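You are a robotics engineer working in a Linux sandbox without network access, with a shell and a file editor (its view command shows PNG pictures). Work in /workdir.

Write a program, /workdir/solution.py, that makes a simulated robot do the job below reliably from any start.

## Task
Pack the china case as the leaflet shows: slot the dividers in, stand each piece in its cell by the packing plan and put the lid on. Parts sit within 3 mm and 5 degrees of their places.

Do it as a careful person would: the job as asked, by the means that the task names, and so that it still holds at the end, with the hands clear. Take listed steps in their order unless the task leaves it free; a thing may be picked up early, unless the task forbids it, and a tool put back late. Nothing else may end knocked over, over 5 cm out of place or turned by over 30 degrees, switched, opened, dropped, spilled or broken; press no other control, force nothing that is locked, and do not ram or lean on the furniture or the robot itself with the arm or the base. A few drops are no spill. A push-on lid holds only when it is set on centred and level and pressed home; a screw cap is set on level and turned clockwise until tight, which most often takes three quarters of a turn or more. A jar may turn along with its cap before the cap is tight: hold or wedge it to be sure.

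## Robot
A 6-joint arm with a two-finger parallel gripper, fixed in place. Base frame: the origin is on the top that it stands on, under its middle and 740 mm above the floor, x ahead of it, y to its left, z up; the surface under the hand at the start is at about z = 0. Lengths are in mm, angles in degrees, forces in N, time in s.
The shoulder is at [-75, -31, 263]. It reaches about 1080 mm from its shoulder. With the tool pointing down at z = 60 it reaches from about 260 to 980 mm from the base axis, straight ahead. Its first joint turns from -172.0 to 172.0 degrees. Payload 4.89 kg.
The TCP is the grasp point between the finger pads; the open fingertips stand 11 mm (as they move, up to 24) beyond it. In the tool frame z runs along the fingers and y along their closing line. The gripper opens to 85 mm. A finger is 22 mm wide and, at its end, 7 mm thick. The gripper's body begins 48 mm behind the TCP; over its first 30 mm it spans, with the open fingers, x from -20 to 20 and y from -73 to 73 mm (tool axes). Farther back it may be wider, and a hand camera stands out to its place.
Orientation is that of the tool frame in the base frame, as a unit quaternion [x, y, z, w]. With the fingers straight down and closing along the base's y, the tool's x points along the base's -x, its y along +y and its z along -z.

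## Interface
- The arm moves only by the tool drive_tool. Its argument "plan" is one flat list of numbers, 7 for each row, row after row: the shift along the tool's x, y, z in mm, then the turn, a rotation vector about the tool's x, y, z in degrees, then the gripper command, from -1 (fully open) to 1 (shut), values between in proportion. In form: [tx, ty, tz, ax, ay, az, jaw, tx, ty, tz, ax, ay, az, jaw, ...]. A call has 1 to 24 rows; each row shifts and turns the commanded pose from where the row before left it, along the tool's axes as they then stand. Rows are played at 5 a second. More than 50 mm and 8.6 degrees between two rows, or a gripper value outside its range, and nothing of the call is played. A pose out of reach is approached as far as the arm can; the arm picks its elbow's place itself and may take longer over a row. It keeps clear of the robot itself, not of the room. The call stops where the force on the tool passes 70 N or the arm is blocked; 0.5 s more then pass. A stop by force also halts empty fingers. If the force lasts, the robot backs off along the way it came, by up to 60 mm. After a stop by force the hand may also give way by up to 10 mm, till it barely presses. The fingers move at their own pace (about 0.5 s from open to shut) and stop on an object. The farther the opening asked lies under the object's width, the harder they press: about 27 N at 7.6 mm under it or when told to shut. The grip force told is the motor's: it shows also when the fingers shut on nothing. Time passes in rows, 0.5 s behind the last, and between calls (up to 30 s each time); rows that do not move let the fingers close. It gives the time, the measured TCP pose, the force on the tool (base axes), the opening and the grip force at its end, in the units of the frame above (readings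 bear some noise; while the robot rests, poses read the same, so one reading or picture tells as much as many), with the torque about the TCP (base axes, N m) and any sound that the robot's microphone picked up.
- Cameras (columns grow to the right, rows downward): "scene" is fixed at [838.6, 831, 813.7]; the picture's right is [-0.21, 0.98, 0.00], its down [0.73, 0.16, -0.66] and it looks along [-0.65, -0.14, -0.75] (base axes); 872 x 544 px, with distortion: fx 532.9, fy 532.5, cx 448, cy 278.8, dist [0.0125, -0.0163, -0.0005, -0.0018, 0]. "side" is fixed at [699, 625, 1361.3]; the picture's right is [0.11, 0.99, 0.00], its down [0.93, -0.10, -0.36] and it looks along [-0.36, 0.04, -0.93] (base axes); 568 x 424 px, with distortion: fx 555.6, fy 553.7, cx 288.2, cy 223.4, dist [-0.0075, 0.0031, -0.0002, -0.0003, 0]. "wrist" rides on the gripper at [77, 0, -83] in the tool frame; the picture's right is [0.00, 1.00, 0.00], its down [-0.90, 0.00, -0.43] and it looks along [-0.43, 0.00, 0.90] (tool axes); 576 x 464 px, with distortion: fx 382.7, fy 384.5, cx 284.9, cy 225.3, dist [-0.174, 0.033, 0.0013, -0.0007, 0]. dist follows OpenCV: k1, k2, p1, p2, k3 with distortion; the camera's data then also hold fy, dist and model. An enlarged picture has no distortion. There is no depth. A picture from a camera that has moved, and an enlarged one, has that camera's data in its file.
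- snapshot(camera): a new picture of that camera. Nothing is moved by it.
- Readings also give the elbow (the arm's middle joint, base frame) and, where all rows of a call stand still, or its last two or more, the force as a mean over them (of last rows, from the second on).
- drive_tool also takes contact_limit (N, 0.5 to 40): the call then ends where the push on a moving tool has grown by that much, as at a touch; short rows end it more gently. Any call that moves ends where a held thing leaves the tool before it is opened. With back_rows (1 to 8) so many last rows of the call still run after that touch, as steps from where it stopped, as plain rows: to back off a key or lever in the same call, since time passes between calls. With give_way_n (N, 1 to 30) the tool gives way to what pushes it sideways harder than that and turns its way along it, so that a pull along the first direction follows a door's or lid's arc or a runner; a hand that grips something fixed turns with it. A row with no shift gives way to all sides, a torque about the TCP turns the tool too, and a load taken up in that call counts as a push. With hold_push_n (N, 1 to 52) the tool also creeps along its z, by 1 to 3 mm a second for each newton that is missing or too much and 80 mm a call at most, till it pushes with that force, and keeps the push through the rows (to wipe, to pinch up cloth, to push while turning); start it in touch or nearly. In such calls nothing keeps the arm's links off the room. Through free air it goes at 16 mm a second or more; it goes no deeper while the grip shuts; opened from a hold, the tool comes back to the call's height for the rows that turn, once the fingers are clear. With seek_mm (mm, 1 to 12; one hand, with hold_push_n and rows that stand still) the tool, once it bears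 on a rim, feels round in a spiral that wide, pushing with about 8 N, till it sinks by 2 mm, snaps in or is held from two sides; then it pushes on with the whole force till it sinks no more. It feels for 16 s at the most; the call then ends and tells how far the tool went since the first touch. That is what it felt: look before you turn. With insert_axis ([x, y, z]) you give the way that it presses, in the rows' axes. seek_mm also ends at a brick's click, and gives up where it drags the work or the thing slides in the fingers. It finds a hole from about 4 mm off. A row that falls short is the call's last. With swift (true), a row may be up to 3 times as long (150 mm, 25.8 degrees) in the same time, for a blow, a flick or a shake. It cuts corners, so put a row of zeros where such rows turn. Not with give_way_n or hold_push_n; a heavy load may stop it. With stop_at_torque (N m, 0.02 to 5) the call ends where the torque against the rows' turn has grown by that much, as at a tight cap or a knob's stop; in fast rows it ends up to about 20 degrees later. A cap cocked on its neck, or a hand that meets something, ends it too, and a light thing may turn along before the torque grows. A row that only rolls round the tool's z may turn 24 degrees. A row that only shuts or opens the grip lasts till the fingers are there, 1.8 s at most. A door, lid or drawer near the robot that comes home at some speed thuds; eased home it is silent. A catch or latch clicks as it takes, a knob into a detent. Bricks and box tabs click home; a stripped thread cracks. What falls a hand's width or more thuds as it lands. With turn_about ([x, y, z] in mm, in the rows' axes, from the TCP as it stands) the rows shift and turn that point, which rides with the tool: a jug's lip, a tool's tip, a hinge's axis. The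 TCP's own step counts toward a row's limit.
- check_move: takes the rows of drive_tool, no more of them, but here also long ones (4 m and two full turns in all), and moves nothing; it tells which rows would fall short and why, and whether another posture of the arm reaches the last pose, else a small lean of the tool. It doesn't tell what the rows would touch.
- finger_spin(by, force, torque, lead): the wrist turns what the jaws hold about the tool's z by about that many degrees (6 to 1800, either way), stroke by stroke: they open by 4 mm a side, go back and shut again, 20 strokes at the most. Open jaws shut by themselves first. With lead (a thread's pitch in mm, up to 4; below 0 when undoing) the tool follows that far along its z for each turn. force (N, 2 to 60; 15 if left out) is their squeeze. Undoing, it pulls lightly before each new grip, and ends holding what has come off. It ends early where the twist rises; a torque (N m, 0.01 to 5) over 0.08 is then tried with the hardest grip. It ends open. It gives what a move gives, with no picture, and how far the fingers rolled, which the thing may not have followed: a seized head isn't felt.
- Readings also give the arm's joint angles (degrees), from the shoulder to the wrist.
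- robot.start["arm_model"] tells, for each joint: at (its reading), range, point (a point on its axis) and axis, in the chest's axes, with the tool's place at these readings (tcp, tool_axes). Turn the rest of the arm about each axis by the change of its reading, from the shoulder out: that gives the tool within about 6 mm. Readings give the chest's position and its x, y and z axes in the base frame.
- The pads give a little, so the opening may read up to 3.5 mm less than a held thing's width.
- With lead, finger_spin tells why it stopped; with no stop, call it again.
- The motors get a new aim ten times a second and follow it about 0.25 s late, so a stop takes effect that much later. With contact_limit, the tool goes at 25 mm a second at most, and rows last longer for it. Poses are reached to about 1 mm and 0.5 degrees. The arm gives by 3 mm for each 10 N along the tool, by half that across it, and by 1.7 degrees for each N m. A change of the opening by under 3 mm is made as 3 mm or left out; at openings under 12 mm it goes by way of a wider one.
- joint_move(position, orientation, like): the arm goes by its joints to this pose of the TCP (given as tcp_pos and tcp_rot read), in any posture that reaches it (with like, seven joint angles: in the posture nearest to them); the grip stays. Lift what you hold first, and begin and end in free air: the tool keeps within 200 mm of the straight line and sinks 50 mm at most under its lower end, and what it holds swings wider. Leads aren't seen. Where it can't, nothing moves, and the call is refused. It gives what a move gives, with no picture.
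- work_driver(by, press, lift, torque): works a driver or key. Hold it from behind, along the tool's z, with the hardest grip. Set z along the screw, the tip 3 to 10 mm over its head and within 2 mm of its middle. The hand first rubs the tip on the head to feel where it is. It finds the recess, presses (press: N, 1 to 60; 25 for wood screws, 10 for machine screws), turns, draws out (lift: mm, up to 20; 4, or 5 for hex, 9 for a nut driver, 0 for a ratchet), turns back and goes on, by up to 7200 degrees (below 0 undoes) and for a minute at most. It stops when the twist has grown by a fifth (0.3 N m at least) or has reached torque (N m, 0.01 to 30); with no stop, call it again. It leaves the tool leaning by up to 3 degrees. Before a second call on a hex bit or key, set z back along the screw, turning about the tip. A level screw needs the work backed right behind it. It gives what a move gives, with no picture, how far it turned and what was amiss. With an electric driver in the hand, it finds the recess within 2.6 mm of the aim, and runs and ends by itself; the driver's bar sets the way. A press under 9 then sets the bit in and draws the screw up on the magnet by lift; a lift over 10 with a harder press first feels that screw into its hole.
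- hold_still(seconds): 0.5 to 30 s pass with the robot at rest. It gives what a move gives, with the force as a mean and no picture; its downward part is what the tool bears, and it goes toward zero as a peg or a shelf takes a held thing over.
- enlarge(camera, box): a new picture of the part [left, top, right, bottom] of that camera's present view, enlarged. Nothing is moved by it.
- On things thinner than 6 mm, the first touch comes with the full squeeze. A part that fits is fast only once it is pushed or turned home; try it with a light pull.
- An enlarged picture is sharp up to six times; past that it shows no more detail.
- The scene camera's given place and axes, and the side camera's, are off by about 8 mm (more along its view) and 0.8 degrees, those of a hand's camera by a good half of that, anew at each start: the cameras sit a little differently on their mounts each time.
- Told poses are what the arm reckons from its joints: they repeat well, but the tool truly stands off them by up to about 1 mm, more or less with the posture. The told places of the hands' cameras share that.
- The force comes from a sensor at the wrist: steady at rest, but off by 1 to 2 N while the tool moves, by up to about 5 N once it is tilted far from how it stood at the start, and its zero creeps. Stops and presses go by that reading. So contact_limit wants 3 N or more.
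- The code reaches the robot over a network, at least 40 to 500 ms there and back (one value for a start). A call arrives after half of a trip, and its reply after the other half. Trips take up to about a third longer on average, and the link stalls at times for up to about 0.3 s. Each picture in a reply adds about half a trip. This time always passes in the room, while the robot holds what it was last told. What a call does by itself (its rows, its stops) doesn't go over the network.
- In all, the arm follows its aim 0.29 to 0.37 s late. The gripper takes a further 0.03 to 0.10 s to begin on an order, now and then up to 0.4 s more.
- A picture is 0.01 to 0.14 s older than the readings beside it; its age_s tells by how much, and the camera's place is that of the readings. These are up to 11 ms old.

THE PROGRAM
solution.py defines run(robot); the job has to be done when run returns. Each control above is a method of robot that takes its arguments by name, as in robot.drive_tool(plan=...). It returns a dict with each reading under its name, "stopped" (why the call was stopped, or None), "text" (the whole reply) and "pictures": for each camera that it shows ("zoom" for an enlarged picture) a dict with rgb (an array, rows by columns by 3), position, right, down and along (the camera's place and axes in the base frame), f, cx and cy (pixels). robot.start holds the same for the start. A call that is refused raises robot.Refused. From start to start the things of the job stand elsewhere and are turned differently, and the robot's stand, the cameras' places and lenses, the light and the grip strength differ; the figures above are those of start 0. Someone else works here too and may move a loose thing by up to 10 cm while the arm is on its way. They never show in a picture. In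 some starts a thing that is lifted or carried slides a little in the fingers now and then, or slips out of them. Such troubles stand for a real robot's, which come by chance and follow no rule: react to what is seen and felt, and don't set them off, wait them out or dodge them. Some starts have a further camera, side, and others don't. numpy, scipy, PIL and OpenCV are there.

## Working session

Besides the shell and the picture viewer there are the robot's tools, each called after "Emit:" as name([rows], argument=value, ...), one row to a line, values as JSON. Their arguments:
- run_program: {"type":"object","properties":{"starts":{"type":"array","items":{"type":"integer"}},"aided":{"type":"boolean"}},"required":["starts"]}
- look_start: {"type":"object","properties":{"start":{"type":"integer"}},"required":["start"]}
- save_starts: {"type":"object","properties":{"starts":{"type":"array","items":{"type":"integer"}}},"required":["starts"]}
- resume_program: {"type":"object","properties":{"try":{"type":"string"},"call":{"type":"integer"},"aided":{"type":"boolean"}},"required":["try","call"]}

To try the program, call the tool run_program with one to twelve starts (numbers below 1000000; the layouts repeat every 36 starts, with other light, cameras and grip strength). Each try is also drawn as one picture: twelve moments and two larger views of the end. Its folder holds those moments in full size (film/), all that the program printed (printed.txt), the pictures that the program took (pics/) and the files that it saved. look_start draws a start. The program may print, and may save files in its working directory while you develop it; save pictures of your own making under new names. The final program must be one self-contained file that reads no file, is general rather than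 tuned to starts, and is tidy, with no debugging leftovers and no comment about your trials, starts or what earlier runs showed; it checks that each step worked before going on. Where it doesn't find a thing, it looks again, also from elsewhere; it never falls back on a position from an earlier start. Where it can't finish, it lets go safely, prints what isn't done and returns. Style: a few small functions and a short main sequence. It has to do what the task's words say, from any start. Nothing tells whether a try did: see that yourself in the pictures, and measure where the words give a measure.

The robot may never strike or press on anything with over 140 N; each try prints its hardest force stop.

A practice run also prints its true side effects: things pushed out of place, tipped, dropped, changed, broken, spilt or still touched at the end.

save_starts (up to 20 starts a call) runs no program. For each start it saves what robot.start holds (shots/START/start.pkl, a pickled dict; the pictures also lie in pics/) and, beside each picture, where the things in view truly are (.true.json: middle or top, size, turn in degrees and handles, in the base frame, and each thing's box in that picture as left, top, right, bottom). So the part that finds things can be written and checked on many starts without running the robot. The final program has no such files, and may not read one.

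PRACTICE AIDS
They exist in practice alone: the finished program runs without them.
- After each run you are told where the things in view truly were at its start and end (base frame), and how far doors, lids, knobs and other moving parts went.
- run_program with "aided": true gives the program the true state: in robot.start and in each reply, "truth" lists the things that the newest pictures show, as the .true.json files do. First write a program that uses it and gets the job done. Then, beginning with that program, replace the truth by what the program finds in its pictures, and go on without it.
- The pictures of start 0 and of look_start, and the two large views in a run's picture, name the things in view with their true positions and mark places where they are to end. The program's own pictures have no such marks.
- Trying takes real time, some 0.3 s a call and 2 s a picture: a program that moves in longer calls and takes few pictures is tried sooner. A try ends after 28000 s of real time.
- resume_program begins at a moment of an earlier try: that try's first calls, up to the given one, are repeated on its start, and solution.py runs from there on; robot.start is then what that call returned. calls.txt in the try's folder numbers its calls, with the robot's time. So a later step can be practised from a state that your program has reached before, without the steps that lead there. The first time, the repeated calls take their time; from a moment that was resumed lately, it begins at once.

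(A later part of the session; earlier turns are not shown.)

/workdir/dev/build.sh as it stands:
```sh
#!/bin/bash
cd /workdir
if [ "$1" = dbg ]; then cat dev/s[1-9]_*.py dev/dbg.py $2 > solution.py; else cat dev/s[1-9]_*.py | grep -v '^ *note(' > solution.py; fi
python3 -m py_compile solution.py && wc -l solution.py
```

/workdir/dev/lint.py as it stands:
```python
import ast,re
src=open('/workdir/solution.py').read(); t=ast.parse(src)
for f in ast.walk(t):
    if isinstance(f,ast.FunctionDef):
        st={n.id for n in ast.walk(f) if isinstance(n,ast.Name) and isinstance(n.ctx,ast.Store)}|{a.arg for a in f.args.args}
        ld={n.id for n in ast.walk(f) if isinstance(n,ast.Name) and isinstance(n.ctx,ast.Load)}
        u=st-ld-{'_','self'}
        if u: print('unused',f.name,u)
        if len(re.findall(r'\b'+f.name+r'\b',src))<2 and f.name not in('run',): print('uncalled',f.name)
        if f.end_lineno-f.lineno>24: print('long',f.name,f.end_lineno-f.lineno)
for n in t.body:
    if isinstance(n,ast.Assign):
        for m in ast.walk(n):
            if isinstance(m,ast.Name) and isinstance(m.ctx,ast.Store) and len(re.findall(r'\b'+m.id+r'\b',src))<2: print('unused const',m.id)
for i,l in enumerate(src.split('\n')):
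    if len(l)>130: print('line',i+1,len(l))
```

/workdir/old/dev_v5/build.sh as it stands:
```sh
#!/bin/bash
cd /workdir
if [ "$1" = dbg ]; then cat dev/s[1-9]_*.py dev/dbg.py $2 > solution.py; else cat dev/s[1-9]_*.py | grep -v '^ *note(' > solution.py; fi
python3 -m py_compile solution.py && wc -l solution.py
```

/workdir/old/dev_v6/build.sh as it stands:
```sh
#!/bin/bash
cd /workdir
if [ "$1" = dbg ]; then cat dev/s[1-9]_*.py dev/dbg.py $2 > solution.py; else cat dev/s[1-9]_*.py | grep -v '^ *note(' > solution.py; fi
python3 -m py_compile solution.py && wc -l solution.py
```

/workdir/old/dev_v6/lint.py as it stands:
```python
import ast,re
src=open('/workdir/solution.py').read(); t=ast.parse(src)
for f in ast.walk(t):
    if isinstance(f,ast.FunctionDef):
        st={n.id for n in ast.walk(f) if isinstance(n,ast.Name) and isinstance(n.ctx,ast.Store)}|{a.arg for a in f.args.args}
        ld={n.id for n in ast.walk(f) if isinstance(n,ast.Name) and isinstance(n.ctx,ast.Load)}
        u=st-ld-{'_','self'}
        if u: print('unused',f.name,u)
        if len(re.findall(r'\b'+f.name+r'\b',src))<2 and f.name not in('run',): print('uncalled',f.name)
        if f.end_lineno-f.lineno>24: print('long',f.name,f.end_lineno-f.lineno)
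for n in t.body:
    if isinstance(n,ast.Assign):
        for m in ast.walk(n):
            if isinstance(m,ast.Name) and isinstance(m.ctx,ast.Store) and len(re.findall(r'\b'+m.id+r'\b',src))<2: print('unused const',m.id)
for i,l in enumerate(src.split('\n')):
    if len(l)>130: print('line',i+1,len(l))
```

```bash
cd /workdir && cat dev/s3_arm.py dev/s4_bench.py; cat dev/dbg.py; cat dev/ver.py
```

```text
# ---------------------------------------------------------------- moving

SHOULDER_AT = np.array([60., 0, 263])
STAND = sheet(280, 356, 100) + [15, -42, 0]
ABOVE_ALL, TRAVEL = 330, 170  # heights of the TCP
STRETCH, ROLL = 806, 176  # the most for the arm and for its last joint
PAD, TIP = 12, 24  # beyond the TCP: where the pads take hold, and the shut fingers' ends
OPEN_HAND = [block(150, 100, -250, -60) + [35, 0, 0], *(block(30, 36, -50, 15) + [0, y, 0] for y in (-58, 58))]

# The fingers point down; the camera faces along heading; tilt swings the fingers that way, lean to its left.
Stance = namedtuple('Stance', 'position heading tilt lean', defaults=[0, 0])
DOWNWARD = np.diag([-1., 1, -1])


def attitude(stance):
    return spin('ZYX', (stance.heading, -stance.tilt, stance.lean)) @ DOWNWARD


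def lifted(stance, by):
    return stance._replace(position=stance.position + [0, 0, by])


def descent(stance):
    return [lifted(stance, by) for by in (0, 12, 24, 36)]


def at_height(stance, height):
    return lifted(stance, height - stance.position[2])


def turn_between(a, b):
    return abs(wrap(np.subtract(a[1:], b[1:]))).max()


def alike(a, b):
    return apart(a.position, b.position) < 8 and turn_between(a, b) < 9


def grip_stance(pinch, *angles):
    """The stance at which the pads close on this point."""
    return Stance(pinch - PAD * attitude(Stance(pinch, *angles))[:, 2], *angles)


def posture(stance):
    """The first and last joint's angles, the arm's stretch and the middles of the wrist housings."""
    axes = attitude(stance)
    centre = stance.position - 242 * axes[:, 2]
    out = centre - SHOULDER_AT
    swing = np.degrees(np.arctan2(out[1], out[0]) - np.arcsin(min(134 / np.hypot(out[0], out[1]), 1)))
    across = spin('z', swing)[:, 1]
    link = np.cross(axes[:, 2], across)
    link /= np.linalg.norm(link)
    roll = np.degrees(np.arctan2(np.cross(-link, axes[:, 0]) @ axes[:, 2], -link @ axes[:, 0]))
    inner = centre - 100 * link - 134 * across
    ahead = (inner - SHOULDER_AT) @ spin('z', swing)[:, 0]
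    stretch = np.hypot(ahead, inner[2] - SHOULDER_AT[2]) * np.sign(ahead)
    return swing, roll, stretch, np.array([centre, centre - 100 * link, inner])


def in_reach(stance):
    _, roll, stretch, _ = posture(stance)
    return abs(roll) < ROLL and 170 < stretch < STRETCH


def hand(opening):
    """Balls (x, y, z, radius in the tool's frame) that cover the fingers, the gripper and its camera."""
    half = opening / 2
    balls = [(x, side * (half + 4), z, 6) for x in (-6, 6) for side in (-1, 1) for z in (16, 0)]
    balls += [ball for side in (-1, 1) for ball in ((0, side * (half + 14), -28, 14), (0, side * 52, -63, 23))]
    return np.array(balls + [(0, 0, -95, 42), (0, 0, -150, 45), (72, 0, -103, 36)], float)


def drawn_in(stance):
    """The stance, moved towards the shoulder as far as the arm is too short for it."""
    while posture(stance)[2] > STRETCH + 4:
        stance = stance._replace(position=stance.position - (stance.position - SHOULDER_AT) * [.001, .001, 0])
    return stance


def line(start, end, step):
    """Stances along a straight way, turning the way round that the last joint allows."""
    swings = [posture(stance)[0] for stance in (start, end)]
    ends = np.array([[*s.position, swing + wrap(s.heading - swing), s.tilt, s.lean] for s, swing in zip((start, end), swings)])
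    way = ends[1] - ends[0]
    count = int(max(np.linalg.norm(way[:3]) / step, abs(way[3:]).sum() / 7.5)) + 1
    return [drawn_in(Stance(p[:3], *p[3:])) for p in np.linspace(*ends, count + 1)[1:]]


def along(corners, step):
    return [stance for start, end in zip(corners, corners[1:]) for stance in line(start, end, step)]


def kept_out(stance, radius):
    """The stance, moved at least this far out from the shoulder, with the last joint as it was."""
    out = (stance.position - SHOULDER_AT) * [1, 1, 0]
    moved = stance._replace(position=stance.position + out * max(radius / np.linalg.norm(out) - 1, 0))
    return moved._replace(heading=stance.heading + posture(moved)[0] - posture(stance)[0])


def route(start, end, height, radius):
    """The corners of a way: up, on to this height and radius, across, and down again."""
    up, down = ([s, at_height(s, max(s.position[2], TRAVEL)), kept_out(at_height(s, max(s.position[2], height)), radius)]
                for s in (start, end))
    return [drawn_in(corner) for corner in up + down[::-1]]


def roomy(options, room, wanted, least):
    """The options that have the room wanted, in their order; then the others, the roomiest first."""
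    tight = []
    for option in options:
        gap = room(option)
        if gap >= wanted:
            yield option
        elif gap > least:
            tight.append((gap, option))
    note('WARN tight', np.round(sorted(gap for gap, _ in tight)[-1:]))
    yield from (option for _, option in sorted(tight, key=lambda found: -found[0]))


class Setback(Exception):
    """A step did not work out; it may be tried again."""


def require(condition, otherwise):
    if not condition:
        raise Setback(otherwise)


class Arm:
    def __init__(self, robot):
        self.robot, self.reading = robot, robot.start
        self.jaw, self.mount = -1., np.zeros(6)

    @property
    def position(self):
        return np.array(self.reading['tcp_pos'], float)

    @property
    def axes(self):
        return Rotation.from_quat(self.reading['tcp_rot']).as_matrix()

    @property
    def stance(self):
        return Stance(self.position, *Rotation.from_matrix(self.axes @ DOWNWARD).as_euler('ZYX', degrees=True) * [1, -1, 1])

    def rows(self, poses):
        rows, at, axes = [], self.position, self.axes
        for position, new_axes in poses:
            turn = Rotation.from_matrix(axes.T @ new_axes).as_rotvec(degrees=True)
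            rows.append([*axes.T @ (position - at), *turn, self.jaw])
            at, axes = position, new_axes
        return rows

    def can_pass(self, corners):
        """Whether the arm's joints and the robot's own body let the tool go by these corners."""
        way = along(corners, 36)
        way = way[::-(len(way) // 24 + 1)][::-1]
        try:
            reply = self.robot.check_move(plan=np.ravel(self.rows((s.position, attitude(s)) for s in way)).tolist())
        except self.robot.Refused:
            return False
        return 'fall short' not in reply['text']

    def follow(self, poses, **options):
        """Drive through poses (position, axes). True if nothing stopped the tool."""
        rows = self.rows(poses)
        for first in range(0, len(rows), 24):
            try:
                self.reading = self.robot.drive_tool(plan=np.ravel(rows[first:first + 24]).tolist(), **options)
            except self.robot.Refused as refusal:
                raise Setback(f'a move was refused: {refusal}')
            if self.reading['stopped']:
                return False
        return True

    def travel(self, stances, **options):
        """Drive through stances. True if the tool got to the last."""
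        return (self.follow([(s.position, attitude(s)) for s in stances], **options)
                and np.linalg.norm(self.position - stances[-1].position) < 8)

    def move(self, stance, step=36, **options):
        return self.travel(line(self.stance, stance, step), **options)

    def feel_down(self, stance, step=5, force=4):
        """Go down gently to the stance or to the first touch. Gives the height that is left over."""
        self.move(stance, step, contact_limit=force)
        return self.position[2] - stance.position[2]

    def settle(self, stance):
        """The joints stick within half a degree: twice the same swing onto the stance cancels that."""
        axes = attitude(stance)
        aside = (stance.position + [3, 3, 8], axes @ Rotation.from_rotvec([1.5, 1.5, 2], degrees=True).as_matrix())
        for _ in range(2):
            self.follow([aside, (stance.position, axes)])

    def wiggle(self, size, stance):
        """Feel about with a light push, along, across and by turning."""
        here, beats = self.position, np.linspace(0, 2 * np.pi, 25)[1:]
        way = [Stance(here + place((0, 0, stance.heading), [size * np.sin(t), size * np.sin(3 * t), 0]),
                      stance.heading + .4 * size * np.sin(2 * t), stance.tilt) for t in beats]
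        self.travel(way, hold_push_n=3.5, insert_axis=(self.axes.T @ [0, 0, -1]).tolist())

    def set_opening(self, width):
        self.jaw = float(np.clip(1 - width / 42.5, -1, 1))
        self.follow([(self.position, self.axes)])

    def grip(self, least=0):
        """Shut the fingers, no further than this. True if something is between them."""
        self.set_opening(least)
        return self.reading['opening'] > least + 1.5

    def look(self, camera='wrist'):
        height, width = self.robot.start['pictures'][camera]['rgb'].shape[:2]
        picture = self.robot.enlarge(camera=camera, box=[0, 0, width, height])['pictures']['zoom']
        return View(picture, self.mount if camera == 'wrist' else np.zeros(6))


# ---------------------------------------------------------------- the table

class Bench:
    """What is known of the things on the table, and the ways of the hand among them."""

    def __init__(self, robot):
        self.arm = Arm(robot)
        self.poses, self.plan = {}, []
        self.loose, self.racked = [], []  # the pieces that stand about; the dividers in the rack
        self.fitted, self.packed = set(), set()  # the dividers and lid that are in place; the cells that are filled
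        self.held = None  # the item in the fingers and the stance at which it was taken
        self.setbacks, self.blocked = 0, []  # in the present step; the grips at which the fingers met something too early
        self.cameras = [camera for camera in ('scene', 'side') if camera in robot.start['pictures']]
        eye, along = (np.array(robot.start['pictures']['scene'][key]) for key in ('position', 'along'))
        self.middle = (eye - along * eye[2] / along[2]) * [1, 1, 0]

    @property
    def case(self):
        return self.poses[CASE.name]

    def cell_floor(self, cell):
        return place(self.case, [*cell, FLOOR])

    def racked_faces(self):
        return [place(pose, lattice(np.linspace(-.51, .51, 24) * np.ptp(item.bottom[:, 0]), (-3, 3), (16, 32, 48)))
                for item, _, pose in self.racked]

    def obstacles(self):
        points = [place(self.poses[thing.name], thing.bulk) for thing in (CASE, LID, RACK, PLAN, LEAFLET)
                  if thing.name in self.poses and not (thing is LID and self.held and self.held[0] is COVER)]
        feet = [sighting.foot for sighting in self.loose] + [self.cell_floor(cell) for cell in self.packed]
        pieces = [rings((22, 62), (22, 40), (22, 20), count=20) + foot for foot in feet]
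        return cKDTree(np.vstack([STAND, *points, *pieces, *self.racked_faces()]))

    def room(self, stances, opening, obstacles):
        """The least gap between hand, wrist or load and the obstacles, or between the hand's body and the table."""
        balls = hand(opening)
        if self.held:
            item, taken = self.held
            load = (item.bottom - item.pinch) @ attitude(taken._replace(heading=0)) + [0, 0, PAD]
            balls = np.vstack([np.c_[load, np.full(len(load), 3)], balls])
        middles = np.array([np.vstack([s.position + balls[:, :3] @ attitude(s).T, posture(s)[3]]) for s in stances])
        radii = np.r_[balls[:, 3], 50, 50, 50]
        return min((obstacles.query(middles)[0] - radii).min(), (middles[..., 2] - radii)[:, radii > 10].min() - 5)

    def reaches(self, stance):
        """Whether the arm gets there, and a little nearer to its shoulder too."""
        inward = (SHOULDER_AT - stance.position) * [1, 1, 0] / apart(stance.position, SHOULDER_AT)
        return self.arm.can_pass(route(self.arm.stance, stance._replace(position=stance.position + 8 * inward), TRAVEL, 620))

    def choose(self, stances, opening, wanted=12):
        """The first stance that is in reach and leaves the hand and its last joint the room wanted, else the roomiest."""
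        def room(stance):
            return min(self.room(descent(stance), opening, obstacles), ROLL - 1 - abs(posture(stance)[1]))

        obstacles = self.obstacles()
        stances = (s for s in stances if in_reach(s) and in_reach(at_height(s, max(TRAVEL, s.position[2]))))
        stance = next(filter(self.reaches, roomy(stances, room, wanted, -8)), None)
        require(stance, 'the hand cannot get there')
        return stance

    def go(self, stance):
        """Travel there, as low and as straight as the things on the way and the robot's body allow."""
        arm, obstacles, opening = self.arm, self.obstacles(), self.arm.reading['opening']
        ends = [at_height(s, max(s.position[2], TRAVEL)) for s in (arm.stance, stance)]
        least = min(self.room(ends, opening, obstacles), 0) - 6
        ways = (route(arm.stance, stance, height, radius) for radius in (0, 450, 620) for height in (TRAVEL, 220, 275, ABOVE_ALL))
        ways = roomy(ways, lambda way: self.room(along(way[1:5], 20), opening, obstacles), 10, least)
        corners = next(filter(arm.can_pass, ways), None)
        require(corners, 'the arm finds no way')
        for last, corner in zip(corners, corners[1:]):
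            if np.linalg.norm(corner.position - last.position) + turn_between(corner, last) > 2:
                arrived = arm.move(corner) or not arm.reading['stopped'] and arm.move(corner)
                require(arrived, 'the arm was stopped on its way, or lost its load')

    def look_at(self, spot, height, heading):
        """A view from above, facing along heading or the opposite way as nearly as can be."""
        heading += 180 * (abs(wrap(heading - self.arm.stance.heading)) > 90)
        turns = (0, 180, 30, -30, 150, -150, 60, -60, 90, -90)
        self.go(self.choose((Stance(place((*spot[:2], heading + turn), [-short, 0, height]), heading + turn)
                             for short in (0, 50, 100, 150, 220, 300) for turn in turns), 85))
        return self.arm.look()

    def tour(self):
        """Views of the whole table from the hand, beginning near it and keeping in front of the cards."""
        bearing = np.degrees(np.arctan2(self.middle[1], self.middle[0] - SHOULDER_AT[0]))
        stops = [Stance(place((*SHOULDER_AT[:2], bearing + turn), [out, 0, ABOVE_ALL]), bearing + turn + facing)
                 for turn in (-33, -11, 11, 33) for out, facing in ((480, 0), (790, 0), (420, 140))]
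        hub, obstacles = Stance(self.middle + [0, 0, ABOVE_ALL], bearing), self.obstacles()
        stops = [stop for stop in stops if self.room(line(hub, stop, 20), 85, obstacles) > 20 and self.reaches(stop)]
        self.arm.set_opening(85)
        while stops:
            stops.sort(key=lambda stop: -apart(stop.position, self.arm.position))
            self.go(stops.pop())
            yield self.arm.look()

    def all_views(self):
        return chain(map(self.arm.look, self.cameras), self.tour())

    def cleared(self, view, thing):
        """The view; for a fallen thing, without the robot and all that is known to stand."""
        if thing.bulk is None:
            view.hide(np.vstack([STAND, STAND * [1, 1, 0]]))
            for part in OPEN_HAND:
                view.hide(self.arm.position + part @ self.arm.axes.T)
            for other, solid in SOLIDS:
                if other.name in self.poses and not (other is RACK and thing.edge is YELLOWER):  # a divider shows on it
                    view.hide(place(self.poses[other.name], solid))
            for faces in self.racked_faces():
                view.hide(faces)
            for seen in self.loose:
                view.hide(rings((23, 0), (23, 64)) + seen.foot)
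        return view

    def glimpse(self, view, thing):
        """How well a thing's colours fit the view, and roughly where."""
        yaws = range(0, 180 if thing is CASE or thing is LID else 360, 5)
        return search(self.cleared(view, thing), thing, self.middle, 620, yaws)

    def guesses(self, thing):
        """Where it was; then the likeliest places in one view after the other."""
        if thing.name in self.poses:
            yield self.poses[thing.name]
        for view in self.all_views():
            likely = []
            while len(likely) < 3:
                score, pose = self.glimpse(view, thing)
                note('guess', thing.name, round(score, 2), pose.round())
                if score < (.55 if likely else .4):
                    break
                likely.append(pose)
                view.hide(place(pose, np.vstack(thing.parts)))
            yield from likely

    def inspect(self, thing, guess, height):
        """A close view of a thing near guess, and its pose; None if that isn't it or the hand can't get there."""
        for _ in range(2):
            try:
                view = self.look_at(guess, height, guess[2] + 90)
            except Setback:
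                return None
            if thing.bulk is None:
                self.note_pieces(view)
                require(all(FALLEN[seen.kind][0] is not thing for seen in self.loose), 'a piece was overlooked')
            pose, sure = pin_down(self.cleared(view, thing), thing, guess)
            if apart(pose, guess) < 25:
                break
            guess = pose
        return (view, pose) if sure else None

    def find(self, thing, height=220):
        """Go and look at a thing: where it was, else where the fixed cameras or a tour show it."""
        self.arm.set_opening(85)
        for view, pose in filter(None, (self.inspect(thing, guess, height) for guess in self.guesses(thing))):
            if thing is CASE and CASE.name in self.poses:  # the label stays on its side
                pose[2] = self.case[2] + wrap(pose[2] - self.case[2], 180)
            self.poses[thing.name] = pose
            return view
        raise Setback(f'the {thing.name} is not to be seen')

    def find_fallen(self, name):
        """The pose of a fallen divider or piece, and the item that it makes as it lies."""
        thing, item = FALLEN[name]
        view = self.find(thing, TRAVEL)
        pose = self.poses.pop(thing.name)
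        if len(pose) > 3:  # it takes a second view to tell whether it is propped up, and how
            pose = refine([view, self.look_at(pose, TRAVEL, pose[2])], thing, pose)[0]
            note('propped', pose.round(1))
            beyond_doubt = (abs(pose[3:]) > (4, 6, 2)) & (pose[3] > 4)
            pose[3:] = (pose[3:] - (2, 0, 0)) * beyond_doubt  # blurred, it seems a little nearer than it is
        return pose, item

    def note_pieces(self, view):
        """Add the pieces that this view shows standing on the table, or in a cell that isn't packed yet."""
        for seen in spot_pieces(view, self.middle, 620):
            if within(self.case, seen.foot, 130, 75):
                if any(apart(seen.foot, self.cell_floor(cell)) < 28 for cell in self.packed):
                    continue
                seen = next(iter(spot_pieces(view, seen.foot + [0, 0, FLOOR], 40)), seen)
            self.loose = distinct(self.loose + [seen])

    def claim_piece(self, kind):
        """Where a loose piece of this kind stands, or None; it is struck off the list."""
        views = self.tour()
        while not any(seen.kind == kind for seen in self.loose):
            view = next(views, None)
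            if view is None:
                return None
            self.note_pieces(view)
        return self.loose.pop([seen.kind for seen in self.loose].index(kind)).foot

    def bare_spots(self):
        """Places where the table is bare, those at an easy distance from the shoulder first."""
        view, grid = self.arm.look('scene'), ground(self.middle, 400, 10)
        bare = cv2.blur(view.sample(view.masks['table'], grid), (11, 11))
        spots = grid[::3, ::3][bare[::3, ::3] > .97]
        spots = spots[self.obstacles().query(spots + [0, 0, 30])[0] > 55]
        return sorted(spots, key=lambda spot: abs(apart(spot, SHOULDER_AT) - 600) + apart(spot, self.middle) / 2)


# ---------------------------------------------------------------- development only
import pickle, time, traceback
LOG = open('log.txt', 'w'); STATE = {}
np.set_printoptions(precision=2, suppress=True, linewidth=200)
def note(*a):
    print('#', *a, file=LOG, flush=True); STATE['tag'] = str(a[0])
class Rec:
    def __init__(s, r):
        s.r = r; s.start = r.start; s.Refused = r.Refused; s.pics = []; s.n = 0; s.last = r.start; s.seen = {}
    def __getattr__(s, name):
        def f(**k):
            x = getattr(s.r, name)(**k); s.n += 1
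            if name == 'check_move':
                if 'fall short' in x['text']: print('# NO', x['text'].split('(', 1)[-1][:90], file=LOG, flush=True)
                return x
            if 'tcp_pos' in x: s.last = x
            p = np.array(s.last['tcp_pos']); A = Rotation.from_quat(s.last['tcp_rot']).as_matrix(); h = np.degrees(np.arctan2(-A[0, 1], A[1, 1]))
            held = ''
            T = [t for t in x.get('truth') or [] if 'rack' not in t['name'] and t['name'] != 'china case']
            if T and s.last['grip_force'] > 5:
                t = min(T, key=lambda t: np.linalg.norm(t['centre'] - p))
                if np.linalg.norm(t['centre'] - p) < 90: held = '| %s %s yaw %.0f tilt %s' % (t['name'], np.round(spin('z', -h) @ (t['centre'] - p), 1), wrap(t['yaw'] - h, 180), t['tilt'])
            if name == 'enlarge':
                s.pics.append(dict(n=s.n, tag=STATE.get('tag'), camera=k['camera'], pic=x['pictures']['zoom'], truth=x.get('truth'), pos=p, axes=A, opening=s.last['opening']))
                print(s.n, 'pic', k['camera'], held, file=LOG, flush=True)
            else:
                o = ' '.join('%s=%s' % (a[:7], b) for a, b in k.items() if a != 'plan')
                snd = [l for l in x['text'].split('\n') if 'sound' in l.lower() or 'heard' in l.lower() or 'short' in l.lower()]
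                print(s.n, 't%.0f' % x['clock'], 'r%d' % (len(k.get('plan', [])) // 7), o, p, 'h%.1f' % h, 'F', x['ft_force'], 'T', x['ft_torque'], 'o', x['opening'], (x['stopped'] or '')[:50], *snd, held, file=LOG, flush=True)
            return x
        return f
_run, _Bench = run, Bench
class Bench(_Bench):
    def __init__(s, r):
        super().__init__(r); STATE['bench'] = s
def run(robot):
    rec = Rec(robot); t0 = time.process_time()
    try:
        _run(rec)
    except Exception:
        traceback.print_exc(file=LOG); print('CRASH', traceback.format_exc()[-300:])
    note('cpu', round(time.process_time() - t0))
    b = STATE['bench']
    STATE['bench'].arm.look('scene'); final_report(rec)
    pickle.dump(dict(pics=rec.pics, mount=b.arm.mount, poses=b.poses), open('log.pkl', 'wb')); LOG.close()
def final_report(rec):
    T = {}
    for p in rec.pics[-1:]:
        for t in p['truth'] or []: T[(t['name'], tuple(t['centre']))] = t
    note('final', [(t['name'], t['centre'], t['yaw'], t['tilt']) for t in T.values()])
import sys,glob,re,numpy as np
for d in sorted(glob.glob('/workdir/runs/%s_*'%sys.argv[1]),key=lambda d:int(d.split('start')[-1])):
    try: T=open(d+'/log.txt').read().split('\n')
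    except Exception: print(d,'no log'); continue
    ev=[]; n=''
    for l in T:
        if l[:1].isdigit(): n=l.split()[0]
        if l.startswith('# SETBACK'): ev.append(n+':'+l[14:60].replace(' slipped out of the fingers',' SLIP'))
        if re.match(r'Traceback|\S*Error',l): ev.append(l[:80])
    F=[l for l in T if l.startswith('# final')]; out=''
    try:
        F=eval(F[0][8:]); case=[f for f in F if f[0]=='china case'][0]; a=np.radians(case[2]); R=np.array([[np.cos(a),np.sin(a)],[-np.sin(a),np.cos(a)]])
        loc=lambda f:R@(np.array(f[1][:2])-case[1][:2]); cells=np.array([(x,y) for x in(-84,-28,28,84) for y in(-28,28)])
        pe=[np.linalg.norm(cells-loc(f),axis=1).min() for f in F if 'cup' in f[0] or 'shaker' in f[0]]
        de=[min(np.hypot(*(loc(f)-[x,0])) for x in(-56,0,56))+abs(f[1][2]-29) for f in F if f[0].endswith('divider')]
        lid=[f for f in F if 'lid' in f[0]][0]
        out='n%d+%d piece %.1f div %.1f lid %.1f z%.0f tilt %d'%(len(pe),len(de),max(pe),max(de),np.hypot(*loc(lid)),lid[1][2],max(f[3] for f in F if f[0]!='leaflet' and 'plan' not in f[0]))
    except Exception as e: out='?? %r'%e
    print(d.split('start')[-1],out,'|','; '.join(ev[:int(sys.argv[2]) if len(sys.argv)>2 else 6]))
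```

```bash
cd /workdir; dev/build.sh && python3 dev/lint.py; grep -n "note(" solution.py | head; grep -n -i "trial\|debug\|start [0-9]\|run [0-9]" solution.py | head -20; ls runs | tail -3; ls runs/$(ls runs | tail -1)
```

```text
1381 solution.py
long fit 29
long rack_again 25
336:        def misses(trial):
337:            parts, mount = shape(trial[:-1])
339:            return [((c[i] + along * (c[j] - c[i])) * normals).sum(1) + .6 * np.tanh(trial[-1] / .6) - aim
342:        result = least_squares(lambda trial: np.concatenate([*misses(trial), (trial - guess) / slack]), values,
038_start4053
038_start4054
038_start4055
calls.txt
film
film.png
log.pkl
log.txt
pics
printed.txt
solution.py
```

```bash
cd /workdir && sed -i 's/\btrial\b/probe/g' dev/s2_vision.py && grep -n "probe\b" dev/s2_vision.py && sed -i 's/\bprobe\b/tried/g' dev/s2_vision.py && grep -n "tried" dev/s2_vision.py && dev/build.sh && python3 dev/lint.py && cp -r dev old/dev_v7 && cp solution.py old/solution_v7_clean.py && python3 -m pyflakes solution.py 2>&1 | head; grep -n "open(\|truth\|pickle" solution.py
```

```text
153:        def misses(probe):
154:            parts, mount = shape(probe[:-1])
156:            return [((c[i] + along * (c[j] - c[i])) * normals).sum(1) + .6 * np.tanh(probe[-1] / .6) - aim
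159:        result = least_squares(lambda probe: np.concatenate([*misses(probe), (probe - guess) / slack]), values,
153:        def misses(tried):
154:            parts, mount = shape(tried[:-1])
156:            return [((c[i] + along * (c[j] - c[i])) * normals).sum(1) + .6 * np.tanh(tried[-1] / .6) - aim
159:        result = least_squares(lambda tried: np.concatenate([*misses(tried), (tried - guess) / slack]), values,
1381 solution.py
long fit 29
long rack_again 25
python3.13: No module named pyflakes
```

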